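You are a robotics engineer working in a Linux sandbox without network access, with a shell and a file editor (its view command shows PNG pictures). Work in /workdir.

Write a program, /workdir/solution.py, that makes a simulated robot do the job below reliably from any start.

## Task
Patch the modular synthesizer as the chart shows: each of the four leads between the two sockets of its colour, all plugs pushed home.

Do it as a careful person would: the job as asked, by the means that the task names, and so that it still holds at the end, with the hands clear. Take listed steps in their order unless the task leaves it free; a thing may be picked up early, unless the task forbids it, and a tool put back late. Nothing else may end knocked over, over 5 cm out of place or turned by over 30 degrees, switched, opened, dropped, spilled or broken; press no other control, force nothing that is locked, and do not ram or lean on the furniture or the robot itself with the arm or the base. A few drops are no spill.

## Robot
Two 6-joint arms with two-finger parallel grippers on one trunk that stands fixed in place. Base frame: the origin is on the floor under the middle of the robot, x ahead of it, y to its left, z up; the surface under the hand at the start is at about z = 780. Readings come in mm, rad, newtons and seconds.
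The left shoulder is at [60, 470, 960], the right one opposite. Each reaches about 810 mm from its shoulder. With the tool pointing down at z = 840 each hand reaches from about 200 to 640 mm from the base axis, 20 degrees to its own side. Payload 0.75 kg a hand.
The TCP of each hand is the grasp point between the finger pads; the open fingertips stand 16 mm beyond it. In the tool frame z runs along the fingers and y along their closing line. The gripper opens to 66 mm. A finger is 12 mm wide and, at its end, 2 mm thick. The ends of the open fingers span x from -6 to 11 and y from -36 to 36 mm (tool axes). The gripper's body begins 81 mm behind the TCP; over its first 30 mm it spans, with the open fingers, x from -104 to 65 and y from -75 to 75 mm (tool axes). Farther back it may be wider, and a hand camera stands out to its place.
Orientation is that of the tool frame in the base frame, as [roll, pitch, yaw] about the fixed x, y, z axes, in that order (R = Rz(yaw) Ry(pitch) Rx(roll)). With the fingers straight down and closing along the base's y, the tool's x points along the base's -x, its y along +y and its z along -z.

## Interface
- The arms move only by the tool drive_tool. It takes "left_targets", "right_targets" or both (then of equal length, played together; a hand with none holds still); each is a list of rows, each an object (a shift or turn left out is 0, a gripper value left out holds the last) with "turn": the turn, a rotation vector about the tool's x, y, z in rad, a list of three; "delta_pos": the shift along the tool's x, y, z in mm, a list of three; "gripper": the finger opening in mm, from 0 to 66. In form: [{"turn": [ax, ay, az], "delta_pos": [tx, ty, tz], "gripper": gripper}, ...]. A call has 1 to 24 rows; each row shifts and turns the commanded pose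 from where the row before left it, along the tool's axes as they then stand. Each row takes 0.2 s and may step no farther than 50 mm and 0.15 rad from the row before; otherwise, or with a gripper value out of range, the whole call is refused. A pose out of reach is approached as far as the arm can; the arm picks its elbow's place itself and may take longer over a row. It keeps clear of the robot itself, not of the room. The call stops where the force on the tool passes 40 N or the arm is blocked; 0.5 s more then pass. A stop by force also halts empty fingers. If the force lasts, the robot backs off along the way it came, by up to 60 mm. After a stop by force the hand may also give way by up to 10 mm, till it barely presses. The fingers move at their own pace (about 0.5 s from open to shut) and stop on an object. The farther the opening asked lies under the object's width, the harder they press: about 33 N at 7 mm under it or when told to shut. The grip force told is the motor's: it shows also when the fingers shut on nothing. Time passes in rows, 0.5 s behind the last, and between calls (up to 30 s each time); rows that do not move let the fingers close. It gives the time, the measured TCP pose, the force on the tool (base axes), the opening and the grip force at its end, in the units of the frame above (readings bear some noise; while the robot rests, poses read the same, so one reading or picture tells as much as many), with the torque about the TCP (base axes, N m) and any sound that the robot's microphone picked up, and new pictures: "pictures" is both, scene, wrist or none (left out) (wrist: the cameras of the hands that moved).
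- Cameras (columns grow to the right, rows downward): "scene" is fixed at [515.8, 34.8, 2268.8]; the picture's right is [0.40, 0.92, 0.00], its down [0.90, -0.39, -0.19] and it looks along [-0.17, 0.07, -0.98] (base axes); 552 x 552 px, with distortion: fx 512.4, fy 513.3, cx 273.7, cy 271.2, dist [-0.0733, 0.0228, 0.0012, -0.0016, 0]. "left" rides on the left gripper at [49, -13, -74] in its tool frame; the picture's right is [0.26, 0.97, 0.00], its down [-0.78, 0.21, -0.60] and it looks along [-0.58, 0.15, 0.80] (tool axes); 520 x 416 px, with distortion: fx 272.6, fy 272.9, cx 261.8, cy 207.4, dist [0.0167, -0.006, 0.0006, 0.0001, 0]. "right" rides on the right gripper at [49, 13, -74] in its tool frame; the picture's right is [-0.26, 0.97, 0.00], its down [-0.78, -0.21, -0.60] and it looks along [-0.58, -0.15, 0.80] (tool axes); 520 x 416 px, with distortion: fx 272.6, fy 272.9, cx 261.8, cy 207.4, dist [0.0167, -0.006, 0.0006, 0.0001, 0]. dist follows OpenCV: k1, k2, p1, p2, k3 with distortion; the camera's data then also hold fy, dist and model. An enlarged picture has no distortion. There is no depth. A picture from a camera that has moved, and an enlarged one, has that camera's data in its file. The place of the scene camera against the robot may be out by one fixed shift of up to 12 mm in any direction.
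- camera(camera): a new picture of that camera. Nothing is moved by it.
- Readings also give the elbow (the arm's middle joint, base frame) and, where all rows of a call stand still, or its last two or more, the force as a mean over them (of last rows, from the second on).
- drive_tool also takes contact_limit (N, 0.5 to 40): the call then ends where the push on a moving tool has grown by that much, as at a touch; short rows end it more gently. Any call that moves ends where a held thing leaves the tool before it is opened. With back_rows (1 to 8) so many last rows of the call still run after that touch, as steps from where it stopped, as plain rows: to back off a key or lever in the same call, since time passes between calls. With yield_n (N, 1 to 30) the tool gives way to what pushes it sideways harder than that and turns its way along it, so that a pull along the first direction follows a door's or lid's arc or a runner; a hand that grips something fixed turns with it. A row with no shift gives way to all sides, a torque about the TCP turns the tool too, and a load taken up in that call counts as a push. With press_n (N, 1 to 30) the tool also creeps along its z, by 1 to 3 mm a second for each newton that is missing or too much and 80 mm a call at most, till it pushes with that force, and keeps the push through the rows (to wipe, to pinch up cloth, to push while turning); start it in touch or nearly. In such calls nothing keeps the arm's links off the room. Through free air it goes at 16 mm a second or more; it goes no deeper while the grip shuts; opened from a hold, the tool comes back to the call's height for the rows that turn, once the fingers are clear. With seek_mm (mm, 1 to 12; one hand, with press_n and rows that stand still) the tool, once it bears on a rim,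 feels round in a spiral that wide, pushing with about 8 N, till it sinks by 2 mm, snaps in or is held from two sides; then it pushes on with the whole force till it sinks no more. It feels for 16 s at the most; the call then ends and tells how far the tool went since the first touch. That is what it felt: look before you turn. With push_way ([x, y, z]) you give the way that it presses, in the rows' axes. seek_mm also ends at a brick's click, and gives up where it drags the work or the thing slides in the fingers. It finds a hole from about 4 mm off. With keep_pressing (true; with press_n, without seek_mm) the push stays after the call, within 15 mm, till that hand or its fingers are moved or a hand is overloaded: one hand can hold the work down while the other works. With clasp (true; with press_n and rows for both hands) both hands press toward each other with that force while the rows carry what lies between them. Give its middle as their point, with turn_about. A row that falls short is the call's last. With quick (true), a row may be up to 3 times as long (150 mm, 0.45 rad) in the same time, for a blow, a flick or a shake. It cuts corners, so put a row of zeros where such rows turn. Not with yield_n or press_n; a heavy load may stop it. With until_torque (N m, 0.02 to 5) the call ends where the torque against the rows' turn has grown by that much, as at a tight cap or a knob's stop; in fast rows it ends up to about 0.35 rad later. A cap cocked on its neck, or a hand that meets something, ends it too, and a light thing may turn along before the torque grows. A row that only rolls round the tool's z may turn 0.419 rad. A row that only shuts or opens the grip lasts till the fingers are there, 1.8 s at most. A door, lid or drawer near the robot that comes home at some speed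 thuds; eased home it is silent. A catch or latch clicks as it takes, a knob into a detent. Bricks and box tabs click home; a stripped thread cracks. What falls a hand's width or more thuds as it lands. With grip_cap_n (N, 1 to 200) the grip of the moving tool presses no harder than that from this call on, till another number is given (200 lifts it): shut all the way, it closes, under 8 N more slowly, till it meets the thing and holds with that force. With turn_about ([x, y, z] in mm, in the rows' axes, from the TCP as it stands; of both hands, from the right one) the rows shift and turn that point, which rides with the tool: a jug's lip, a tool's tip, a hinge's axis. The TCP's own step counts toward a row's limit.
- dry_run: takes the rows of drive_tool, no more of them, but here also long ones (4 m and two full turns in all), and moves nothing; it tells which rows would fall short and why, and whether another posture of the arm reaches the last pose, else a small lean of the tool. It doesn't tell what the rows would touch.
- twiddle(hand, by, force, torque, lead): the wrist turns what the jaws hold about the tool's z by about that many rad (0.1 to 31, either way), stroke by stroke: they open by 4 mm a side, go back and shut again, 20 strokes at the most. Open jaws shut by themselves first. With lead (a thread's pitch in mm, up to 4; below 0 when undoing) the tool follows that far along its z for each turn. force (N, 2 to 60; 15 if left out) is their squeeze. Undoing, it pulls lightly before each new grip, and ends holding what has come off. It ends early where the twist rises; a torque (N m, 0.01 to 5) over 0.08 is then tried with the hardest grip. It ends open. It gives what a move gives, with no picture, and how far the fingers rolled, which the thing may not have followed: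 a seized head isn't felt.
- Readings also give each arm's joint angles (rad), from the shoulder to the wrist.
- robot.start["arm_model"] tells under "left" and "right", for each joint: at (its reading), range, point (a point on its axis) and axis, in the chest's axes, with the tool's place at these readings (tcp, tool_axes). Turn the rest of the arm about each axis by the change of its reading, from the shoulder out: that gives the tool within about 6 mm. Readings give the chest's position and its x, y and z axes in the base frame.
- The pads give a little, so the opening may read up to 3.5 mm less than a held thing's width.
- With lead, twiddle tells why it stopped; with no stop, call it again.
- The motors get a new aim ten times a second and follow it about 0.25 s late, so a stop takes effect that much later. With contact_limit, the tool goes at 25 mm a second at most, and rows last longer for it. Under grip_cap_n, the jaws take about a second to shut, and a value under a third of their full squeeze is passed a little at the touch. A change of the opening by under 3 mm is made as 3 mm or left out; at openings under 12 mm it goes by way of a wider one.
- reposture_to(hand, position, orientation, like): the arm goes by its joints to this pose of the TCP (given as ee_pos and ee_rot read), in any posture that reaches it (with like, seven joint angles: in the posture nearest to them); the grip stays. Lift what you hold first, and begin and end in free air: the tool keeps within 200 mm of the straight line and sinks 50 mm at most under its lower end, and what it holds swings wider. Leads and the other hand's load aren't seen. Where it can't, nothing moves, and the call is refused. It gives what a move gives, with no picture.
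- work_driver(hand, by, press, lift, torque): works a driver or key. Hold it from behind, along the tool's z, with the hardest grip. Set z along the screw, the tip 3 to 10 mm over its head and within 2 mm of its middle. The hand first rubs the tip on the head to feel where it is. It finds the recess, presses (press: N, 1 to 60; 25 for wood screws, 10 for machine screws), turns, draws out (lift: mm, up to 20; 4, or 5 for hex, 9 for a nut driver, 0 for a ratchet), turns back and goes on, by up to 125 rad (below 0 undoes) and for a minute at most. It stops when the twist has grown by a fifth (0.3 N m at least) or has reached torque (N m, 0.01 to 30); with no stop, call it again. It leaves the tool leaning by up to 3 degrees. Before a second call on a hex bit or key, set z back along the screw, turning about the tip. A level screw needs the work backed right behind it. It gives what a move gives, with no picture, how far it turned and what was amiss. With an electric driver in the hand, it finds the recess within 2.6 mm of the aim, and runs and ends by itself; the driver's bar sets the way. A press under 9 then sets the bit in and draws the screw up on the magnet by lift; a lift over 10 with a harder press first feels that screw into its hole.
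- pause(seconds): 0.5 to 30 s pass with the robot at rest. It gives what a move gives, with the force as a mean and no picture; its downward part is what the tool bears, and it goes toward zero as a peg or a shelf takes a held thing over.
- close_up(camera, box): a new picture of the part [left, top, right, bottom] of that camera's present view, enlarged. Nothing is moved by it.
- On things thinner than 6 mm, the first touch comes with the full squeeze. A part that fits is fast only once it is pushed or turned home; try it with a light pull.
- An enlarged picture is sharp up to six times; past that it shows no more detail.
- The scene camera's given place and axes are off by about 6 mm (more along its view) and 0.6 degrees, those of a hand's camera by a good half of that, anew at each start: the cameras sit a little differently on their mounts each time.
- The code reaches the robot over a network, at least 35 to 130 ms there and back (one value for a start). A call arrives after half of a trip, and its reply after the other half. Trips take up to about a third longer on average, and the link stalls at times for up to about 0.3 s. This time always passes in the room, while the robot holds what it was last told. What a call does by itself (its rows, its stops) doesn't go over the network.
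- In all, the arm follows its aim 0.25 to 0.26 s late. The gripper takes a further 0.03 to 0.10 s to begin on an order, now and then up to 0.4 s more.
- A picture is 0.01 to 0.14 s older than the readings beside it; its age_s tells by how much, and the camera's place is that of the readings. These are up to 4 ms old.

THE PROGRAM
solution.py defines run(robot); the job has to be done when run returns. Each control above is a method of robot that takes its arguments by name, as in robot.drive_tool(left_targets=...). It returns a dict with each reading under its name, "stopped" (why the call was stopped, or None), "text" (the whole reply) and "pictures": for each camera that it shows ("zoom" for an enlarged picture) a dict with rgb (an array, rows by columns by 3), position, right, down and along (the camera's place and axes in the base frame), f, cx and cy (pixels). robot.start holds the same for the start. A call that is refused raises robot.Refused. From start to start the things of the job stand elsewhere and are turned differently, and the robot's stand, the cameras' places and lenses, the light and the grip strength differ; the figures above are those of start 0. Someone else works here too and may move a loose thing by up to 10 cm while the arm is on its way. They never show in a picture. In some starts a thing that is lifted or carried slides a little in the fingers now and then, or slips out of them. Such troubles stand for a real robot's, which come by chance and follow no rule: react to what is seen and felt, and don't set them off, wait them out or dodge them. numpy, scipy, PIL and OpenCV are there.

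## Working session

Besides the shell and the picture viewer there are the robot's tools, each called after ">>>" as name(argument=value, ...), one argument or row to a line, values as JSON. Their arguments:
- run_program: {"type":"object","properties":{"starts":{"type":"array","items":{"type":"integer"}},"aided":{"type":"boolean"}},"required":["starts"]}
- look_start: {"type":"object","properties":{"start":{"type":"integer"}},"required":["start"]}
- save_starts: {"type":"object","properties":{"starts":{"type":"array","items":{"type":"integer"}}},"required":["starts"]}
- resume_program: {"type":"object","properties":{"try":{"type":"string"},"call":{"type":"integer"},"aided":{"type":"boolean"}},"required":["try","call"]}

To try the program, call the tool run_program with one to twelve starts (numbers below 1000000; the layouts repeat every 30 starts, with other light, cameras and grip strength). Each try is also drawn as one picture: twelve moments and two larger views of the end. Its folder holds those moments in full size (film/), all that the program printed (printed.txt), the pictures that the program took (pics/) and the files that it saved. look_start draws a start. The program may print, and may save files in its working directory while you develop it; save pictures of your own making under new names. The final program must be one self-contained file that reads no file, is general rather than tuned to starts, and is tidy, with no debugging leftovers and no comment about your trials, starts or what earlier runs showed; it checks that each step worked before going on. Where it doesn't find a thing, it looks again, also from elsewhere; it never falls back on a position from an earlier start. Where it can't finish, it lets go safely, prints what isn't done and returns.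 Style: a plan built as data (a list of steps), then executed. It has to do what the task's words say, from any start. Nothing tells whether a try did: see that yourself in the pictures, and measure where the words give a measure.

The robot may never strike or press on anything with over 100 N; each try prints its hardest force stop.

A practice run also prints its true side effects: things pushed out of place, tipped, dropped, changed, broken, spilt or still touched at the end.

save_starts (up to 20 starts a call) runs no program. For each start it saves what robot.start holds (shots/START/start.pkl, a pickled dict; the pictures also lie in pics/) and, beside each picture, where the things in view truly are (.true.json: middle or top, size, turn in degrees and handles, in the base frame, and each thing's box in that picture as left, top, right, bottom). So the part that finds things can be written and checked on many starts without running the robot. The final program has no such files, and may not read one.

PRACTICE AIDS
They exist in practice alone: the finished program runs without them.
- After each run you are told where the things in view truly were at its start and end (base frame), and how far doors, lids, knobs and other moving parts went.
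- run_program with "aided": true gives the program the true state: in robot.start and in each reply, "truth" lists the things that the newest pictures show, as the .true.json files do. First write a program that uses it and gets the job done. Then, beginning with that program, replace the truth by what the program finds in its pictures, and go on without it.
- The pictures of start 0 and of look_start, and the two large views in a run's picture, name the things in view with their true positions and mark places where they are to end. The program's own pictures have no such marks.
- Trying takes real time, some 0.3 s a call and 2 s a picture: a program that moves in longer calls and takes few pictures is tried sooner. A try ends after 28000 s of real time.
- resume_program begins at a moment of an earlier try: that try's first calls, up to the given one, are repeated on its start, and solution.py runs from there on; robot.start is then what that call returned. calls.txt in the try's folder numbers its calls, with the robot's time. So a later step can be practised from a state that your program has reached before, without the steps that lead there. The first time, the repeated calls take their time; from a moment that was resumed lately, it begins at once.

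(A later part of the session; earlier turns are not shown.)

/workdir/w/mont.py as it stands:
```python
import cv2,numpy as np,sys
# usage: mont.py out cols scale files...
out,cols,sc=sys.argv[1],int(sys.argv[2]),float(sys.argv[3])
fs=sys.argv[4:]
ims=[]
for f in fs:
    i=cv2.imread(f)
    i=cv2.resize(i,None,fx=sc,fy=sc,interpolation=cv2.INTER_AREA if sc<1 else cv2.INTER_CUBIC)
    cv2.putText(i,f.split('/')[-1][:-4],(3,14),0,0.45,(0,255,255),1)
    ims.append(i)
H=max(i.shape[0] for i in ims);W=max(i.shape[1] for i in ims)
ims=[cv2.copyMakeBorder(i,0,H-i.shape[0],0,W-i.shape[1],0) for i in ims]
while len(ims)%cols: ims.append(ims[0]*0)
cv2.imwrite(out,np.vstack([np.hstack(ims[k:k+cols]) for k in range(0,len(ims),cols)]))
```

>>> run_program(
  starts=[0,2,5,9],
)

```text
start 0: the program ran to its end; ended at 820 s after 534 calls; force stops 0; side effects: none; picture: runs/028_start0/film.png
truly, at the start (base frame, mm): red patch lead middle [263.0, 360.0, 783.0]; red patch plug middle [289.0, 265.0, 785.0], turned -131.0 degrees; red patch plug middle [328.0, 286.0, 785.0], turned -134.0 degrees; green patch lead middle [407.0, 354.0, 783.0]; green patch plug middle [386.0, 257.0, 785.0], turned -163.0 degrees; green patch plug middle [430.0, 257.0, 785.0], turned -168.0 degrees; yellow patch lead middle [250.0, -332.0, 783.0]; yellow patch plug middle [251.0, -233.0, 785.0], turned 175.0 degrees; yellow patch plug middle [294.0, -243.0, 785.0], turned -147.0 degrees; blue patch lead middle [426.0, -301.0, 783.0]; blue patch plug middle [393.0, -207.0, 785.0], turned -163.0 degrees; blue patch plug middle [437.0, -202.0, 785.0], turned -154.0 degrees; output knob middle [412.0, -88.0, 838.0], turned to -0.0 degrees (shut -135.0, open 135.0);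 envelope knob middle [409.0, -29.0, 838.0], turned to -0.0 degrees (shut -135.0, open 135.0); filter knob middle [406.0, 30.0, 838.0], turned to -0.0 degrees (shut -135.0, open 135.0); wobble knob middle [400.0, 148.0, 838.0], turned to -0.0 degrees (shut -135.0, open 135.0)
truly, at the end (base frame, mm): red patch lead middle [377.0, 97.0, 864.0]; red patch plug middle [324.0, 71.0, 842.0], turned 131.0 degrees; red patch plug middle [353.0, 41.0, 842.0], turned -145.0 degrees; green patch lead middle [352.0, 95.0, 867.0]; green patch plug middle [323.0, 40.0, 842.0], turned 81.0 degrees; green patch plug middle [347.0, 159.0, 842.0], turned 104.0 degrees; yellow patch lead middle [365.0, -23.0, 931.0]; yellow patch plug middle [359.0, -76.0, 842.0], turned 50.0 degrees; yellow patch plug middle [340.0, 12.0, 842.0], turned 13.0 degrees; blue patch lead middle [408.0, -71.0, 893.0]; blue patch plug middle [330.0, -47.0, 842.0], turned -24.0 degrees; blue patch plug middle [446.0, -143.0, 797.0], turned -45.0 degrees; wobble knob middle [400.0, 148.0, 838.0], turned to -0.0 degrees (shut -135.0, open 135.0); oscillator knob middle [403.0, 89.0, 838.0], turned to -0.0 degrees (shut -135.0, open 135.0); output knob middle [412.0, -88.0, 838.0], turned to 0.0 degrees (shut -135.0, open 135.0); modular synthesizer middle [366.0, 28.0, 806.0], turned -87.0 degrees
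truly, parts that move: output knob turns from -135 (shut) to 135 (open) degrees: -0 at the start, -0 to -0 on the way, 0 at the end; envelope knob turns from -135 (shut) to 135 (open) degrees: -0 at the start, -0 to -0 on the way, 0 at the end; filter knob turns from -135 (shut) to 135 (open) degrees: -0 at the start, -0 to -0 on the way, -0 at the end; wobble knob turns from -135 (shut) to 135 (open) degrees: -0 at the start, -0 to -0 on the way, -0 at the end; oscillator knob turns from -135 (shut) to 135 (open) degrees: -0 at the start, -0 to -0 on the way, -0 at the end; drums channel fader slides from 0 (shut) to 72 (open) mm: 0 at the start, 0 to 0 on the way, 0 at the end; step one button slides from 0 (shut) to 3 (open) mm: -0 at the start, -0 to -0 on the way, -0 at the end; step two button slides from 0 (shut) to 3 (open) mm: -0 at the start, -0 to -0 on the way, -0 at the end
7 filled

start 2: the program ran to its end; ended at 774 s after 494 calls; force stops 0; side effects: none; picture: runs/028_start2/film.png
truly, at the start (base frame, mm): red patch lead middle [381.0, 191.0, 783.0]; red patch plug middle [362.0, 93.0, 785.0], turned -158.0 degrees; red patch plug middle [406.0, 95.0, 785.0], turned -161.0 degrees; green patch lead middle [467.0, 199.0, 783.0]; green patch plug middle [446.0, 102.0, 785.0], turned -163.0 degrees; green patch plug middle [490.0, 103.0, 785.0], turned -168.0 degrees; yellow patch lead middle [359.0, -480.0, 783.0]; yellow patch plug middle [311.0, -393.0, 785.0], turned -126.0 degrees; yellow patch plug middle [353.0, -381.0, 785.0], turned -153.0 degrees; blue patch lead middle [489.0, -459.0, 783.0]; blue patch plug middle [418.0, -390.0, 785.0], turned -70.0 degrees; blue patch plug middle [455.0, -366.0,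 785.0], turned -128.0 degrees; output knob middle [486.0, -242.0, 838.0], turned to -0.0 degrees (shut -135.0, open 135.0); envelope knob middle [480.0, -183.0, 838.0], turned to -0.0 degrees (shut -135.0, open 135.0); wobble knob middle [461.0, -7.0, 838.0], turned to -0.0 degrees (shut -135.0, open 135.0); filter knob middle [473.0, -124.0, 838.0], turned to -0.0 degrees (shut -135.0, open 135.0)
truly, at the end (base frame, mm): red patch lead middle [442.0, -84.0, 917.0]; red patch plug middle [389.0, -88.0, 842.0], turned 120.0 degrees; red patch plug middle [420.0, -116.0, 842.0], turned 145.0 degrees; green patch lead middle [473.0, -130.0, 865.0]; green patch plug middle [390.0, -119.0, 842.0], turned 158.0 degrees; green patch plug middle [497.0, -42.0, 788.0], turned -169.0 degrees; yellow patch lead middle [448.0, -183.0, 929.0]; yellow patch plug middle [433.0, -233.0, 842.0], turned 59.0 degrees; yellow patch plug middle [408.0, -146.0, 842.0], turned 95.0 degrees; blue patch lead middle [432.0, -233.0, 924.0]; blue patch plug middle [402.0, -205.0, 842.0], turned 73.0 degrees; blue patch plug middle [408.0, -264.0, 842.0], turned -63.0 degrees; modular synthesizer middle [434.0, -129.0, 806.0], turned -84.0 degrees; patch chart middle [371.0, 453.0, 835.0], turned -92.0 degrees; envelope knob middle [480.0, -183.0, 838.0], turned to 0.0 degrees (shut -135.0, open 135.0); filter knob middle [473.0, -124.0, 838.0], turned to 0.0 degrees (shut -135.0, open 135.0)
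truly, parts that move: output knob turns from -135 (shut) to 135 (open) degrees: -0 at the start, -0 to -0 on the way, 0 at the end; envelope knob turns from -135 (shut) to 135 (open) degrees: -0 at the start, -0 to -0 on the way, 0 at the end; wobble knob turns from -135 (shut) to 135 (open) degrees: -0 at the start, -0 to -0 on the way, -0 at the end; filter knob turns from -135 (shut) to 135 (open) degrees: -0 at the start, -0 to -0 on the way, 0 at the end; oscillator knob turns from -135 (shut) to 135 (open) degrees: -0 at the start, -0 to -0 on the way, 0 at the end; step four button slides from 0 (shut) to 3 (open) mm: -0 at the start, -0 to -0 on the way, -0 at the end; step five button slides from 0 (shut) to 3 (open) mm: -0 at the start, -0 to -0 on the way, -0 at the end; mic channel fader slides from 0 (shut) to 72 (open) mm: 0 at the start, 0 to 0 on the way, 0 at the end
7 filled

start 5: the program ran to its end; ended at 940 s after 575 calls; force stops 0; side effects: none; picture: runs/028_start5/film.png
truly, at the start (base frame, mm): red patch lead middle [467.0, 266.0, 783.0]; red patch plug middle [452.0, 168.0, 785.0], turned -167.0 degrees; red patch plug middle [496.0, 172.0, 785.0], turned -132.0 degrees; green patch lead middle [567.0, 249.0, 783.0]; green patch plug middle [573.0, 150.0, 785.0], turned -148.0 degrees; green patch plug middle [615.0, 163.0, 785.0], turned -154.0 degrees; yellow patch lead middle [483.0, -425.0, 783.0]; yellow patch plug middle [449.0, -333.0, 785.0], turned -164.0 degrees; yellow patch plug middle [492.0, -327.0, 785.0], turned -162.0 degrees; blue patch lead middle [557.0, -390.0, 783.0]; blue patch plug middle [557.0, -291.0, 785.0], turned 177.0 degrees; blue patch plug middle [600.0, -301.0,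 785.0], turned -174.0 degrees; compressor output knob middle [470.0, 901.0, 870.0], turned to 0.0 degrees (shut -135.0, open 135.0); patch chart middle [477.0, 470.0, 835.0], turned -86.0 degrees; compressor ratio knob middle [470.0, 951.0, 870.0], turned to 0.0 degrees (shut -135.0, open 135.0); equaliser in switch middle [467.0, 786.0, 728.0], turned to -18.0 degrees (shut -18.0, open 18.0)
truly, at the end (base frame, mm): red patch lead middle [546.0, 21.0, 875.0]; red patch plug middle [470.0, 102.0, 799.0], turned 106.0 degrees; red patch plug middle [516.0, -64.0, 842.0], turned 147.0 degrees; green patch lead middle [446.0, -13.0, 907.0]; green patch plug middle [486.0, -70.0, 842.0], turned 107.0 degrees; green patch plug middle [494.0, 52.0, 842.0], turned 70.0 degrees; yellow patch lead middle [493.0, -141.0, 899.0]; yellow patch plug middle [506.0, -96.0, 842.0], turned 83.0 degrees; yellow patch plug middle [537.0, -180.0, 842.0], turned -127.0 degrees; blue patch lead middle [535.0, -176.0, 926.0]; blue patch plug middle [504.0, -155.0, 842.0], turned 1.0 degrees; blue patch plug middle [515.0, -213.0, 842.0], turned -25.0 degrees
truly, parts that move: compressor output knob turns from -135 (shut) to 135 (open) degrees: 0 at the start, 0 to 0 on the way, 0 at the end; compressor ratio knob turns from -135 (shut) to 135 (open) degrees: 0 at the start, 0 to 0 on the way, 0 at the end; equaliser in switch turns from -18 (shut) to 18 (open) degrees: -18 at the start, -18 to -18 on the way, -18 at the end; envelope knob turns from -135 (shut) to 135 (open) degrees: -0 at the start, -0 to -0 on the way, -0 at the end; output knob turns from -135 (shut) to 135 (open) degrees: -0 at the start, -0 to -0 on the way, -0 at the end; filter knob turns from -135 (shut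) to 135 (open) degrees: -0 at the start, -0 to -0 on the way, -0 at the end; wobble knob turns from -135 (shut) to 135 (open) degrees: -0 at the start, -0 to -0 on the way, -0 at the end; oscillator knob turns from -135 (shut) to 135 (open) degrees: -0 at the start, -0 to -0 on the way, -0 at the end
7 filled

start 9: the program ran to its end; ended at 637 s after 391 calls; force stops 0; side effects: none; picture: runs/028_start9/film.png
truly, at the start (base frame, mm): red patch lead middle [358.0, 276.0, 784.0]; red patch plug middle [304.0, 191.0, 785.0], turned 156.0 degrees; red patch plug middle [346.0, 179.0, 785.0], turned 162.0 degrees; green patch lead middle [419.0, 281.0, 784.0]; green patch plug middle [404.0, 188.0, 785.0], turned 10.0 degrees; green patch plug middle [448.0, 183.0, 785.0], turned 8.0 degrees; yellow patch lead middle [333.0, -371.0, 783.0]; yellow patch plug middle [298.0, -278.0, 785.0], turned -164.0 degrees; yellow patch plug middle [342.0, -272.0, 785.0], turned -161.0 degrees; blue patch lead middle [419.0, -371.0, 783.0]; blue patch plug middle [387.0, -278.0, 785.0], turned -164.0 degrees; blue patch plug middle [431.0, -273.0, 785.0], turned -155.0 degrees; wobble knob middle [371.0, 86.0, 838.0], turned to -0.0 degrees (shut -135.0, open 135.0); oscillator knob middle [371.0, 27.0, 838.0], turned to -0.0 degrees (shut -135.0, open 135.0); filter knob middle [372.0, -32.0, 838.0], turned to -0.0 degrees (shut -135.0, open 135.0); modular synthesizer middle [332.0, -32.0, 806.0], turned -90.0 degrees
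truly, at the end (base frame, mm): red patch lead middle [352.0, 18.0, 901.0]; red patch plug middle [291.0, 12.0, 842.0], turned 90.0 degrees; red patch plug middle [319.0, -19.0, 842.0], turned -168.0 degrees; green patch lead middle [337.0, 188.0, 783.0]; green patch plug middle [411.0, 130.0, 785.0], turned 39.0 degrees; green patch plug middle [443.0, 177.0, 785.0], turned -112.0 degrees; yellow patch lead middle [365.0, -86.0, 890.0]; yellow patch plug middle [320.0, -137.0, 842.0], turned 54.0 degrees; yellow patch plug middle [305.0, -48.0, 842.0], turned -22.0 degrees; blue patch lead middle [279.0, -181.0, 852.0]; blue patch plug middle [292.0, -106.0, 842.0], turned -168.0 degrees; blue patch plug middle [381.0, -199.0, 788.0], turned 102.0 degrees; output knob middle [372.0, -150.0, 838.0], turned to -0.0 degrees (shut -135.0, open 135.0); envelope knob middle [372.0, -91.0, 838.0], turned to -0.0 degrees (shut -135.0, open 135.0); wobble knob middle [371.0, 86.0, 838.0], turned to -0.0 degrees (shut -135.0, open 135.0); modular synthesizer middle [332.0, -32.0, 806.0], turned -90.0 degrees
truly, parts that move: wobble knob turns from -135 (shut) to 135 (open) degrees: -0 at the start, -0 to -0 on the way, -0 at the end; oscillator knob turns from -135 (shut) to 135 (open) degrees: -0 at the start, -0 to -0 on the way, -0 at the end; filter knob turns from -135 (shut) to 135 (open) degrees: -0 at the start, -0 to -0 on the way, -0 at the end; output knob turns from -135 (shut) to 135 (open) degrees: -0 at the start, -0 to -0 on the way, -0 at the end; envelope knob turns from -135 (shut) to 135 (open) degrees: -0 at the start, -0 to -0 on the way, -0 at the end; step one button slides from 0 (shut) to 3 (open) mm: -0 at the start, -0 to -0 on the way, -0 at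 the end; step two button slides from 0 (shut) to 3 (open) mm: -0 at the start, -0 to -0 on the way, -0 at the end; step three button slides from 0 (shut) to 3 (open) mm: -0 at the start, -0 to -0 on the way, -0 at the end
5 filled
```

```bash
cd /workdir; cat > w/show.sh <<'E'
for d in "$@"; do echo "== $d"; grep -E "^(STEP|TROUBLE|PANEL| FOUND| GRASP| NO GRASP| HEIGHT| STOP|  NOLOC)" $d/log.txt | sed -E 's/ q \[.*\] post/ post/; s/  +/ /g; s/\[ /[/g' | awk '/^STEP/{printf "\n"} {printf "%s;", $0} END{print ""}' | cut -c1-330; done
E
sh w/show.sh runs/028_start0 runs/028_start2 runs/028_start5 runs/028_start9
```

```text
== runs/028_start0
PANEL [362.13 33.99 830. ];
STEP red filter in 0 call 31; FOUND [-242.9 -65.1 -44.2] [0.9 0.43 0.01]; FOUND [-261.9 -25.5 -44.1] [0.9 0.44 -0. ]; GRASP 2.2s cost 3.0 twist 11 left plug 1 A60 room 1.7 az 24 post 0.90 340; HEIGHT filter in -0.03;
STEP green filter sweep 0 call 85; FOUND [-229.5 31.7 -44.3] [1. -0.04 -0. ]; FOUND [-227.7 75.6 -44.1] [1. -0.04 -0. ]; GRASP 2.0s cost 3.8 twist -124 left plug 0 B45 room 1.5 az -96 post 0.90 340; HEIGHT filter sweep 0.13;
STEP red oscillator out 0 call 141; FOUND [-187.1 -45.6 -30.9] [-0.45 -0.58 -0.68]; GRASP 2.5s cost 0.6 twist 16 left plug 0 A45 room 2.6 az -96 post 0.90 340; HEIGHT oscillator out 0.18;
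STEP green wobble sine 0 call 193; FOUND [-24.5 17.2 9.4] [0.44 0.84 -0.32]; GRASP 2.0s cost 2.3 twist -45 left plug 0 B60 room 1.2 az -120 post 0.78 340;TROUBLE the green plug is out of reach ['take', 'over'];
STEP green wobble sine 1 call 210; FOUND [-20.4 12.7 9.8] [0.54 0.78 -0.32]; GRASP 2.2s cost 6.5 twist -59 left plug 0 B60 room 0.5 az -96 post 0.84 340;TROUBLE the green plug is out of reach ['take', 'over'];
STEP green wobble sine 2 call 228; FOUND [-14.6 8.1 9.1] [0.62 0.73 -0.28]; GRASP 1.3s cost 11.4 twist 98 left plug 0 A70 room 0.7 az -120 post 0.78 340; HEIGHT wobble sine 0.16;
STEP yellow filter out 0 call 297; FOUND [256.3 -129.2 -44.4] [-0.96 0.29 -0. ]; FOUND [269.1 -87.2 -44.3] [-0.96 0.29 -0.01]; GRASP 2.2s cost 4.8 twist -67 right plug 1 A60 room 0.7 az 12 post 0.88 340; HEIGHT filter out 0.1;
STEP yellow output in 0 call 361; FOUND [185.1 -64.9 -30.8] [0.41 -0.57 -0.71]; GRASP 3.0s cost 0.5 twist -13 right plug 0 A45 room 2.4 az 96 post 0.90 340; HEIGHT output in 0.22;
STEP blue envelope out 0 call 427; FOUND [238.6 14.8 -44.8] [-1. -0.06 -0.01]; FOUND [235.6 58.8 -44.7] [-1. -0.07 -0. ]; GRASP 2.9s cost 1.2 twist -15 right plug 0 A52 room 1.6 az -24 post 0.90 340; HEIGHT envelope out 0.07;
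STEP blue output level 0 call 487; FOUND [172.8 71.2 -32.3] [0.74 0.05 -0.67]; GRASP 2.0s cost 3.7 twist -3 right plug 0 B60 room 0.7 az 108 post 0.86 340;TROUBLE the blue plug is out of reach ['take', 'over'];
STEP blue output level 1 call 501; FOUND [172.6 71.3 -32.5] [0.75 0.05 -0.66]; GRASP 1.9s cost 4.4 twist -3 right plug 0 B60 room 0.7 az 108 post 0.86 340;TROUBLE the blue plug is out of reach ['take', 'over'];
STEP blue output level 2 call 517; FOUND [172.8 71.3 -32.3] [0.75 0.04 -0.66]; GRASP 1.9s cost 5.4 twist -3 right plug 0 B60 room 0.7 az 108 post 0.86 340;TROUBLE the blue plug is out of reach ['take', 'over'];
== runs/028_start2
PANEL [432.02 -134.02 830. ];
STEP red filter in 0 call 31; FOUND [-227.3 -2.6 -44.4] [1. -0.07 -0. ]; FOUND [-230.4 -46.3 -45. ] [1. -0.07 0.01]; GRASP 2.7s cost 1.6 twist 80 left plug 0 B38 room 1.6 az -36 post 0.90 340; HEIGHT filter in 0.07;
STEP green filter sweep 0 call 86; FOUND [-226. 81.8 -44.2] [1. -0.09 -0. ]; FOUND [-230. 38.1 -44.3] [1. -0.09 -0. ]; GRASP 2.5s cost 1.3 twist 71 left plug 1 B45 room 1.8 az -24 post 0.90 340; HEIGHT filter sweep 0.11;
STEP red oscillator out 0 call 141; FOUND [-185.2 -24. -28.6] [-0.44 -0.5 -0.75]; GRASP 2.8s cost 0.5 twist 15 left plug 0 A45 room 3.0 az -96 post 0.90 340; HEIGHT oscillator out 0.29;
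STEP green wobble sine 0 call 193;TROUBLE no green plug is to be seen [];
STEP yellow filter out 0 call 232; FOUND [244.4 -106.9 -44.7] [-0.98 -0.19 0.03]; FOUND [252.2 -150.2 -44.8] [-0.98 -0.18 0.03]; GRASP 2.6s cost 2.0 twist -114 right plug 0 A52 room 1.6 az 96 post 0.84 340; HEIGHT filter out 0.26;
STEP yellow output in 0 call 288; FOUND [185.3 -54.7 -30.2] [0.39 -0.59 -0.71]; GRASP 3.2s cost 0.5 twist -1 right plug 0 A45 room 2.5 az 84 post 0.89 340; HEIGHT output in 0.26;
STEP blue envelope out 0 call 341; FOUND [259.8 -42.8 -44.3] [-0.89 -0.45 -0. ]; FOUND [240. -3.6 -44.4] [-0.89 -0.45 0. ]; GRASP 3.0s cost 1.2 twist -5 right plug 0 A52 room 1.4 az -24 post 0.89 340; STOP call 358 clock: 582.2 | left_ee_pos: [116.2, 214.9, 1102.9] | left_ee_rot: [-3.134, 0.014, 1.783] | left_force: [0.8, -1.0, 
STEP blue envelope out 1 call 362; FOUND [133.9 -14.9 5.9] [-0.61 -0.79 0. ]; GRASP 1.8s cost 3.5 twist -78 right plug 0 A60 room 1.9 az 72 post 0.90 340; HEIGHT envelope out 0.37;
STEP blue output level 0 call 427; FOUND [188.4 -18.1 -31.6] [0.48 -0.61 -0.63]; GRASP 2.9s cost 0.6 twist -1 right plug 0 B45 room 1.5 az 72 post 0.88 340; HEIGHT output level 0.19;
== runs/028_start5
PANEL [524.79 -80.67 830. ];
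STEP red filter in 0 call 31; FOUND [-255.9 -31.4 -45.1] [0.99 -0.11 0.02]; FOUND [-251.8 12.3 -44.7] [0.99 -0.11 -0.01]; GRASP 2.1s cost 2.8 twist 92 left plug 1 B45 room 1.3 az -36 post 0.90 340; HEIGHT filter in 0.1;
STEP green filter sweep 0 call 85; FOUND [-217. 83.5 -45.1] [0.99 0.11 -0. ]; FOUND [-221.6 127.2 -45. ] [0.99 0.11 0. ]; GRASP 2.1s cost 4.0 twist -129 left plug 0 B45 room 1.4 az -72 post 0.90 340; HEIGHT filter sweep 0.11;
STEP red oscillator out 0 call 139; FOUND [-192.3 -17.6 -31.8] [-0.58 -0.46 -0.67]; GRASP 2.1s cost 0.8 twist 21 left plug 0 B52 room 2.8 az -84 post 0.90 340;TROUBLE the plug sits badly in the fingers ['insert', 'over'];
STEP red oscillator out 1 call 183; FOUND [-185. -22.3 -29.8] [-0.43 -0.5 -0.75]; GRASP 2.2s cost 0.6 twist 11 left plug 0 B45 room 1.8 az -72 post 0.90 340;TROUBLE the red plug is no longer where it was ['take', 'follow_plug'];
STEP red oscillator out 2 call 200; FOUND [-184. -22.9 -29.8] [-0.41 -0.51 -0.76]; GRASP 2.2s cost 1.6 twist -0 left plug 0 B45 room 1.6 az -60 post 0.90 340;TROUBLE the red plug is no longer where it was ['take', 'follow_plug'];
STEP green wobble sine 0 call 226; FOUND [-211.5 25.9 -39.1] [-0.48 0.79 -0.39]; GRASP 2.3s cost 0.5 twist -3 left plug 0 A45 room 2.0 az -108 post 0.86 340; HEIGHT wobble sine 0.11;
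STEP yellow filter out 0 call 281; FOUND [239.7 -127. -44.5] [-1. 0.06 0. ]; FOUND [242.2 -83.2 -44.4] [-1. 0.05 0. ]; GRASP 2.8s cost 2.0 twist -115 right plug 0 A52 room 1.7 az 84 post 0.90 340; HEIGHT filter out 0.13;
STEP yellow output in 0 call 340; FOUND [179.3 -59.1 -41.1] [0.1 -0.96 -0.27]; GRASP 1.5s cost 4.2 twist -42 right plug 0 A70 room 1.1 az 96 post 0.84 340;TROUBLE the yellow plug is out of reach ['take', 'over'];
STEP yellow output in 1 call 356; FOUND [179.1 -59.1 -41.2] [0.09 -0.95 -0.31]; GRASP 1.7s cost 4.9 twist -45 right plug 0 B60 room 0.8 az 96 post 0.84 340;TROUBLE the yellow plug is no longer where it was ['take', 'follow_plug'];
STEP yellow output in 2 call 374; FOUND [179.2 -59.1 -41. ] [0.08 -0.95 -0.3 ]; GRASP 1.6s cost 5.2 twist -34 right plug 0 A70 room 1.2 az 84 post 0.89 340; HEIGHT output in 0.34;
STEP blue envelope out 0 call 428; FOUND [218.6 -13.4 -44.5] [-0.91 0.41 -0.01]; FOUND [236.4 26.9 -44.5] [-0.91 0.41 -0.01]; GRASP 3.0s cost 1.7 twist -77 right plug 0 A52 room 1.8 az 0 post 0.87 340; HEIGHT envelope out 0.34;
STEP blue output level 0 call 495; FOUND [191.1 46.1 -28.3] [0.66 -0.11 -0.74]; GRASP 2.6s cost 0.6 twist -5 right plug 0 B52 room 2.1 az 84 post 0.89 340;TROUBLE the blue plug is no longer where it was ['take', 'follow_plug'];
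STEP blue output level 1 call 510; FOUND [191.2 46.1 -28.3] [0.66 -0.11 -0.74]; GRASP 2.7s cost 1.2 twist -5 right plug 0 A52 room 1.9 az 84 post 0.89 340; HEIGHT output level 0.11;
== runs/028_start9
PANEL [343. -40.5 830. ];
STEP red filter in 0 call 31; FOUND [-224.9 -26. -45.2] [0.94 -0.35 0.01]; FOUND [-213.7 16.3 -44.8] [0.94 -0.34 0.01]; GRASP 2.7s cost 1.2 twist 15 left plug 1 A52 room 1.6 az 12 post 0.90 340; HEIGHT filter in -0.09;
STEP green filter sweep 0 call 85; FOUND [-163. 78.4 -44.2] [0.35 0.94 -0.04]; FOUND [-209.5 110.5 -44.8] [0.28 0.96 -0.03]; NO GRASP;TROUBLE no green plug is to be had [];
STEP red oscillator out 0 call 94; FOUND [-203.9 -20.6 -32.8] [-0.67 -0.41 -0.62]; GRASP 2.6s cost 0.6 twist 20 left plug 0 A45 room 2.0 az -108 post 0.90 340; HEIGHT oscillator out 0.41;
STEP green wobble sine 0 call 153; FOUND [-163.1 78.3 -44.5] [0.35 0.94 -0.05]; FOUND [-209.6 110.3 -44.9] [0.28 0.96 -0.03]; NO GRASP;TROUBLE no green plug is to be had [];
STEP yellow filter out 0 call 162; FOUND [247.7 -34.1 -45.1] [-0.99 -0.13 0. ]; FOUND [241.8 9.5 -44.9] [-0.99 -0.13 0. ]; GRASP 3.0s cost 1.2 twist -6 right plug 1 A52 room 1.5 az -24 post 0.82 340; HEIGHT filter out 0.11;
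STEP yellow output in 0 call 224; FOUND [196.9 -23.9 -31.7] [0.59 -0.45 -0.67]; GRASP 3.2s cost 0.5 twist -0 right plug 0 A45 room 2.1 az 96 post 0.84 340; HEIGHT output in 0.3;
STEP blue envelope out 0 call 276; FOUND [243.2 99.1 -44.5] [-0.99 -0.1 -0.01]; FOUND [247.6 55.3 -44.7] [-0.99 -0.1 -0.01]; GRASP 2.7s cost 2.2 twist 88 right plug 1 B38 room 1.6 az -168 post 0.90 340;TROUBLE the plug sits badly in the fingers ['insert', 'over'];
STEP blue envelope out 1 call 323; FOUND [194.2 68.8 -44.3] [-0.78 -0.62 0.01]; FOUND [242.4 58. -44. ] [-1. -0.05 -0.01]; GRASP 2.8s cost 2.6 twist 87 right plug 1 B38 room 2.0 az -168 post 0.90 340; HEIGHT envelope out 0.31;
STEP blue output level 0 call 378; FOUND [165.8 47.1 -44. ] [-0.02 0.97 -0.25]; NO GRASP;TROUBLE no blue plug is to be had [];
```

```bash
cd /workdir
f(){ awk -v s="$2" 'index($0,s)==1{p=1;print;next} /^STEP/{p=0} p' $1/log.txt | grep -v -E "locate|sightlines|feel" | cut -c1-170; }; f runs/028_start5 "STEP red oscillator out 0"; f runs/028_start9 "STEP blue envelope out 0"; f runs/028_start2 "STEP blue envelope out 0" | tail -8;  f runs/028_start0 "STEP blue output level 0"; awk 'index($0,"STEP green wobble")==1{p=1;next} /^STEP/{p=0} p' runs/028_start2/log.txt | grep -v locate| cut -c1-150 | head -12; grep -c "edge" runs/028_start*/log.txt
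```

```text
STEP red oscillator out 0 call 139
  fit 27 find_plugs red [-192.3  -17.6  -31.8] [-0.58 -0.46 -0.67] moved [ 0.53 -0.46  1.4 ] 5.6 deg [0.75 0.96 0.95]
 FOUND [-192.3  -17.6  -31.8] [-0.58 -0.46 -0.67]
 GRASP 2.1s cost 0.8 twist 21 left plug 0 B52 room 2.8 az -84 q [0.59 0.87 1.05 0.32 1.27 2.71] [0.69 0.8  1.19 1.06 0.72 1.73] post 0.90 340
  fit 28 follow_plug red [-192.3  -18.2  -31.5] [-0.58 -0.47 -0.67] moved [-0.56 -0.13  0.25] 1.2 deg [0.62]
   edge F1 miss [ 0.04  2.   -1.57] z 793.9 rot [-2.24  3.28  0.21] F [ 1.4 -0.4  1.8]  
   edge F1 miss [-1.43  1.28 -2.4 ] z 793.1 rot [ 0.94  5.69 -2.71] F [-2.1  1.4 -0.1]  
   edge F1 miss [0.33 0.99 0.03] z 795.5 rot [ 1.07  2.12 -2.42] F [-1.   2.  -1.2]  
  fit 29 follow_plug red [-193.4  -18.3  -31.2] [-0.55 -0.48 -0.68] moved [-0.26  1.1   0.32] 1.9 deg [0.53]
  fit 30 follow_plug red [-189.3  -15.5  -26.4] [-0.2  -0.48 -0.85] moved [0.45 0.96 1.11] 5.2 deg [0.8]
   edge F1 miss [-1.38 -4.03 -0.87] z 799.1 rot [ 47.04  36.16 -61.77] F [ 4.3 -3.5 -1.8]  
   edge F1 miss [0.4  1.46 0.35] z 800.4 rot [12.11  7.35 -9.69] F [ 3.3 -3.2 -2.1]  
  fit 31 follow_plug red [-189.4  -19.1  -24.6] [-0.2  -0.54 -0.82] moved [-3.59 -0.46  1.75] 3.9 deg [0.6]
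  fit 32 follow_plug red [-191.   -21.6  -27.8] [-0.23 -0.56 -0.79] moved [-2.85  2.35 -0.35] 7.4 deg [0.63]
   edge F1 miss [ 2.43  1.42 -0.96] z 797.9 rot [ -3.83 -22.4   -3.46] F [-3.9  1.9 -0.2]  
   edge F1 miss [ 1.69  2.16 -1.97] z 796.9 rot [ 3.79 -8.51 -3.73] F [-3.5  2.4  1.1]  
   edge F1 miss [1.66 0.99 0.45] z 799.3 rot [-0.27 -5.74  1.83] F [-0.2  0.  -2.5]  
   edge F1 miss [1.11 0.9  0.82] z 799.6 rot [ 0.47 -1.41  2.34] F [-0.8  1.1  0.4]  
  fit 33 follow_plug red [-191.5  -20.9  -28.3] [-0.22 -0.58 -0.78] moved [ 0.61  0.66 -0.49] 1.7 deg [0.49]
  fit 34 follow_plug red [-191.   -21.2  -28.4] [-0.25 -0.59 -0.77] moved [-1.41  3.27 -0.2 ] 5.0 deg [0.54]
  took [ 0.94  0.   14.58] [-0.82  0.    0.58] planned [ 2.51  0.   13.6 ] open 8.6
  fit 35 measure red [-46.4 -39.8  40.2] [ 0.22 -0.01 -0.98] moved [-0.12  1.13 -1.23] 12.8 deg [0.57 0.15]
  fit 36 measure red [-41.2 -40.7  39.9] [-0.26  0.02 -0.96] moved [-0.63 -0.   -1.08] 5.6 deg [0.82 0.74]
  held [ 2.03  0.62 18.74] [-0.94 -0.01  0.34]
TROUBLE the plug sits badly in the fingers ['insert', 'over']
STEP blue envelope out 0 call 276
  fit 44 find_plugs blue [243.2  99.1 -44.5] [-0.99 -0.1  -0.01] moved [-0.02  0.09 -0.49] 7.8 deg [0.96 1.   1.  ]
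  fit 45 find_plugs blue [247.6  55.3 -44.7] [-0.99 -0.1  -0.01] moved [0.3  0.43 0.8 ] 7.8 deg [0.92 1.   1.  ]
 FOUND [243.2  99.1 -44.5] [-0.99 -0.1  -0.01]
 FOUND [247.6  55.3 -44.7] [-0.99 -0.1  -0.01]
 GRASP 2.7s cost 2.2 twist 88 right plug 1 B38 room 1.6 az -168 q [ 0.07  0.52  2.14  1.21  0.97 -2.55] [0.82 0.75 1.16 0.39 1.76 0.6 ] post 0.90 340
  fit 46 follow_plug blue [247.3  55.  -43.9] [-1.   -0.07 -0.05] moved [-0.29  0.37  0.85] 3.0 deg [0.92]
   edge F1 miss [-0.02  0.78  1.28] z 790.1 rot [-3.23  2.72 -3.42] F [-0.8 -0.2  1.4]  
   edge F1 miss [-0.03  0.08  0.79] z 789.6 rot [-3.4   5.45 -4.44] F [-1.4  1.1  2.4]  
  fit 47 follow_plug blue [247.2  55.5 -43.4] [-0.99 -0.06 -0.09] moved [0.48 0.06 0.41] 2.1 deg [0.42]
  fit 48 follow_plug blue [242.4  56.2 -45.2] [-1.   -0.09 -0.02] moved [-0.39 -2.24 -0.24] 2.4 deg [0.71]
   edge F1 miss [-0.34 -1.51 -0.34] z 787.2 rot [-12.36   1.72  -5.88] F [-3.3 -0.2  1.6]  
  fit 49 follow_plug blue [242.4  55.5 -45.5] [-1.   -0.08 -0.04] moved [-0.71 -0.01 -0.31] 1.1 deg [0.55]
  fit 50 follow_plug blue [236.5  56.7 -46.6] [-0.99 -0.12  0.01] moved [-0.57 -2.68 -0.52] 1.4 deg [0.62]
   edge F1 miss [ 0.49 -2.62 -0.78] z 785.6 rot [-14.71   3.62 -19.05] F [-2.3 -0.8  1.9]  
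   edge F1 miss [ 0.48 -0.36 -1.18] z 785.2 rot [-7.48  1.68 -4.25] F [-2.3 -1.9  2.9]  
  fit 51 follow_plug blue [236.4  56.1 -46.2] [-0.99 -0.1  -0.  ] moved [-0.55  0.11  0.36] 1.1 deg [0.57]
  fit 52 follow_plug blue [232.3  56.6 -46.8] [-0.99 -0.12  0.01] moved [-1.16 -0.71 -0.2 ] 1.2 deg [0.65]
  took [ 1.45  0.   17.38] [-0.62  0.    0.78] planned [ 5.27  0.   14.75] open 9.2
  fit 53 measure blue [ 71.6 -39.5  45.3] [-0.03  0.18 -0.98] moved [3.36 1.19 1.06] 10.2 deg [0.21 0.36]
  fit 54 measure blue [ 73.  -42.1  56.3] [ 0.02 -0.06 -1.  ] moved [2.52 0.13 0.29] 12.5 deg [0.42 0.73]
  held NONE
  fit 55 measure blue [ 71.9 -39.6  43.8] [-0.05  0.26 -0.97] moved [3.81 0.91 0.37] 15.1 deg [0.29 0.43]
  fit 56 measure blue [ 72.6 -41.2  59.8] [ 0.    0.01 -1.  ] moved [2.97 0.32 2.9 ] 6.3 deg [0.96 0.88]
  held [ 9.87 -0.34  3.2 ] [-0.63  0.    0.78]
TROUBLE the plug sits badly in the fingers ['insert', 'over']
 FOUND [240.   -3.6 -44.4] [-0.89 -0.45  0.  ]
 GRASP 3.0s cost 1.2 twist -5 right plug 0 A52 room 1.4 az -24 q [-0.08  0.61  1.76  0.54  1.23  0.67] [ 1.07  0.37  1.97 -1.11  1.05  2.25] post 0.89 340
  fit 57 follow_plug blue [259.4 -42.6 -44.4] [-0.89 -0.45 -0.  ] moved [ 0.19  0.4  -0.01] 0.1 deg [0.99]
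   edge F1 miss [-0.65  0.43  0.99] z 784.4 rot [-0.7   3.71 -0.69] F [ 2.1 -0.1  1.4]  
  fit 58 follow_plug blue [259.4 -42.8 -44.3] [-0.89 -0.45 -0.  ] moved [-0.16 -0.01  0.03] 0.1 deg [1.]
  took [ 1.04  0.   14.47] [0.79 0.   0.62] planned [ 1.76  0.   15.18] open 8.9
 STOP call 358 clock: 582.2 | left_ee_pos: [116.2, 214.9, 1102.9] | left_ee_rot: [-3.134, 0.014, 1.783] | left_force: [0.8, -1.0, 0.6] | left_torque: [0.07, 0.0, 0.05] | 
TROUBLE stopped in row 20 (right hand): the held thing left the tool; the commanded pose is now the measured one ['insert', 'travel', 'follow', 'send']
STEP blue output level 0 call 487
  fit 72 find_plugs blue [172.8  71.2 -32.3] [ 0.74  0.05 -0.67] moved [ 0.44  0.04 -1.43] 5.9 deg [0.7  0.92 0.69]
 FOUND [172.8  71.2 -32.3] [ 0.74  0.05 -0.67]
 GRASP 2.0s cost 3.7 twist -3 right plug 0 B60 room 0.7 az 108 q [0.61 0.75 1.29 0.23 1.18 1.8 ] [0.53 0.45 1.97 1.3  1.07 0.8 ] post 0.86 340
  fit 73 follow_plug blue [172.2  70.4 -32.3] [ 0.75  0.02 -0.66] moved [-0.86  0.52 -0.03] 1.9 deg [0.58]
  fit 74 follow_plug blue [169.7  69.8 -32. ] [ 0.74  0.04 -0.68] moved [-0.   -0.68  0.01] 0.9 deg [0.56]
TROUBLE the blue plug is out of reach ['take', 'over']
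  fit 27 sightlines green [ 35.6  71.7 -42.1] [0.44 0.11 0.89] moved [-0.59  0.7  -0.07] 19.0 deg [0.46]
  fit 28 sightlines green [ 34.   71.2 -42.3] [ 0.14 -0.07  0.99] moved [-1.77  2.27 -0.21] 3.6 deg [0.59]
  fit 29 sightlines green [-21.9 238.1 -47.5] [ 0.06 -0.9   0.43] moved [-0.09  1.2  -1.51] 2.1 deg [0.05]
  fit 30 sightlines green [-119.1  248.2  -48.2] [-0.41 -0.83  0.38] moved [-0.36 -0.74 -1.17] 1.2 deg [0.06]
  fit 31 sightlines green [ 13.  126.2 -45.1] [-0.18 -0.83  0.54] moved [ 1.81 -1.95  1.91] 3.1 deg [0.63]
  fit 32 sightlines green [-90.  270.8 -45.9] [-0.66 -0.73  0.2 ] moved [ 0.58 -0.79  0.56] 2.3 deg [0.08]
  fit 33 sightlines green [ -2.4  79.2 -50.9] [ 0.52 -0.09  0.85] moved [-0.88  0.7   0.32] 2.4 deg [0.61]
  fit 34 sightlines green [-26.4  73.9 -44. ] [ 0.18  0.27 -0.94] moved [ 1.86 -2.86 -1.73] 10.5 deg [0.44]
  fit 35 find_plugs green [36.8 73.2 29.5] [0.65 0.26 0.71] moved [ 2.03 -0.26  1.5 ] 8.9 deg [0.36 0.28 0.36]
  fit 36 find_plugs green [-21.6  72.9 -26. ] [-0.43  0.13 -0.89] moved [ 0.33  7.53 -4.32] 4.5 deg [0.4  0.38 0.23]
TROUBLE no green plug is to be seen []
runs/028_start0/log.txt:140
runs/028_start2/log.txt:121
runs/028_start5/log.txt:135
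runs/028_start9/log.txt:89
```

```bash
cd /workdir; python w/mont.py w/m0.png 3 0.8 runs/028_start9/after_filter_in.png runs/028_start9/after_output_level.png runs/028_start2/after_filter_sweep.png runs/028_start2/after_output_level.png runs/028_start0/after_filter_sweep.png runs/028_start0/after_output_level.png
```

```text
(no output)
```

View /workdir/w/m0.png

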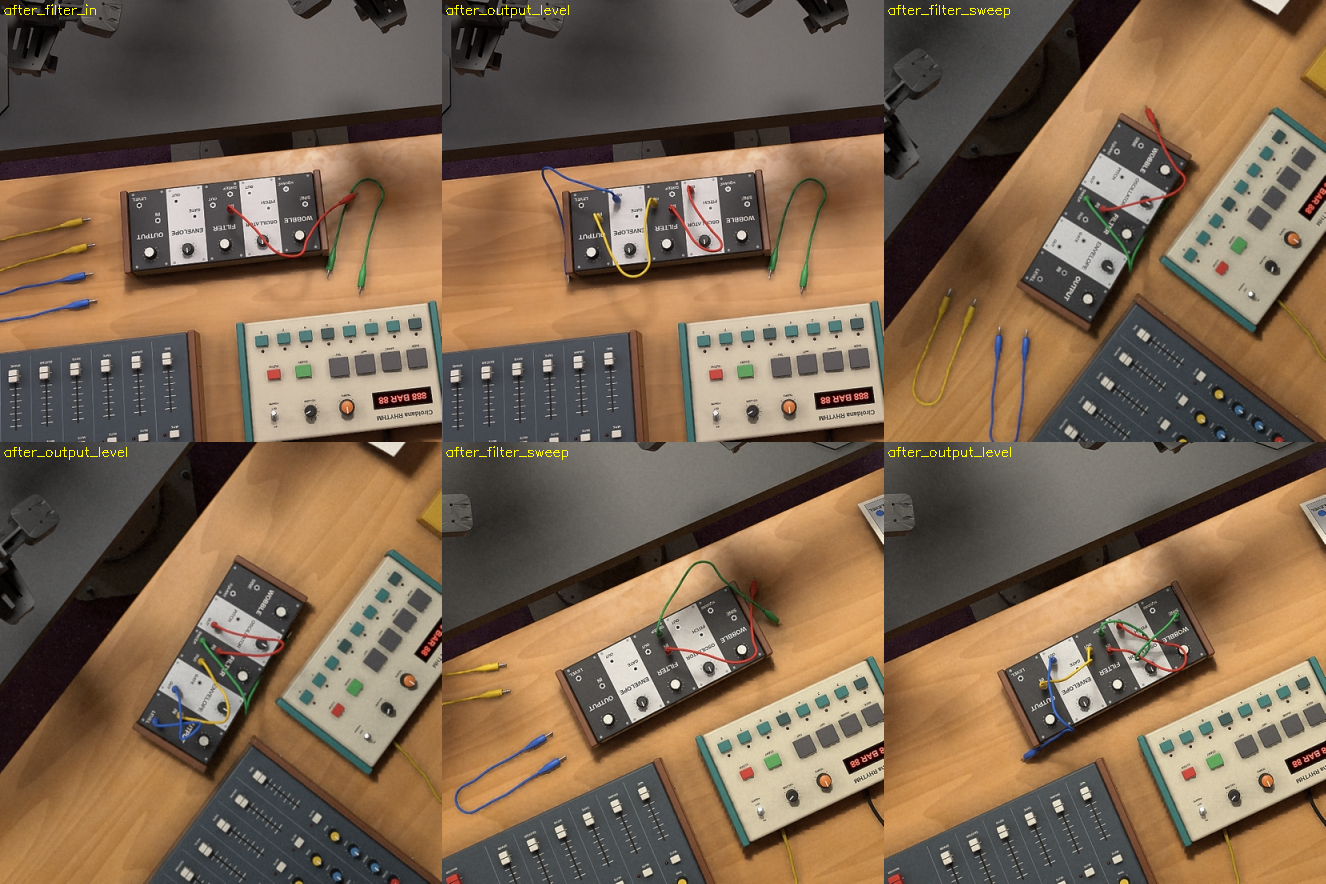

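```bash
cd /workdir; ls; ls src w; wc -l src/*.py w/*.py
```

```text
pics
runs
shots
solution.py
src
start0
w
src:
a_geom.py
b_panel.py
c_hand.py
d_plug.py
e_room.py
f_plan.py
g_job.py

w:
__pycache__
a.png
b.png
ba.py
bench.py
col.py
dev1.py
dev2.py
dev3.py
dv.py
exp.py
full.py
hooks.py
kin.py
lay.py
lib.py
lib0.py
log.txt
m0.png
m1.png
mk.sh
mont.py
show.sh
src_027
stats.py
t.png
t1.py
t10.py
t2.py
t3.py
t4.py
t5.py
t6.py
t7.py
t8.py
t9.py
   183 src/a_geom.py
   130 src/b_panel.py
   250 src/c_hand.py
   184 src/d_plug.py
   123 src/e_room.py
   166 src/f_plan.py
   335 src/g_job.py
    70 w/ba.py
     7 w/bench.py
    18 w/col.py
    63 w/dev1.py
   130 w/dev2.py
    32 w/dev3.py
    30 w/dv.py
    32 w/exp.py
    19 w/full.py
    51 w/hooks.py
    15 w/kin.py
    15 w/lay.py
  1454 w/lib.py
    43 w/lib0.py
    14 w/mont.py
    25 w/stats.py
    19 w/t1.py
    15 w/t10.py
    25 w/t2.py
    24 w/t3.py
    22 w/t4.py
    20 w/t5.py
    17 w/t6.py
    17 w/t7.py
    14 w/t8.py
    12 w/t9.py
  3574 total
```

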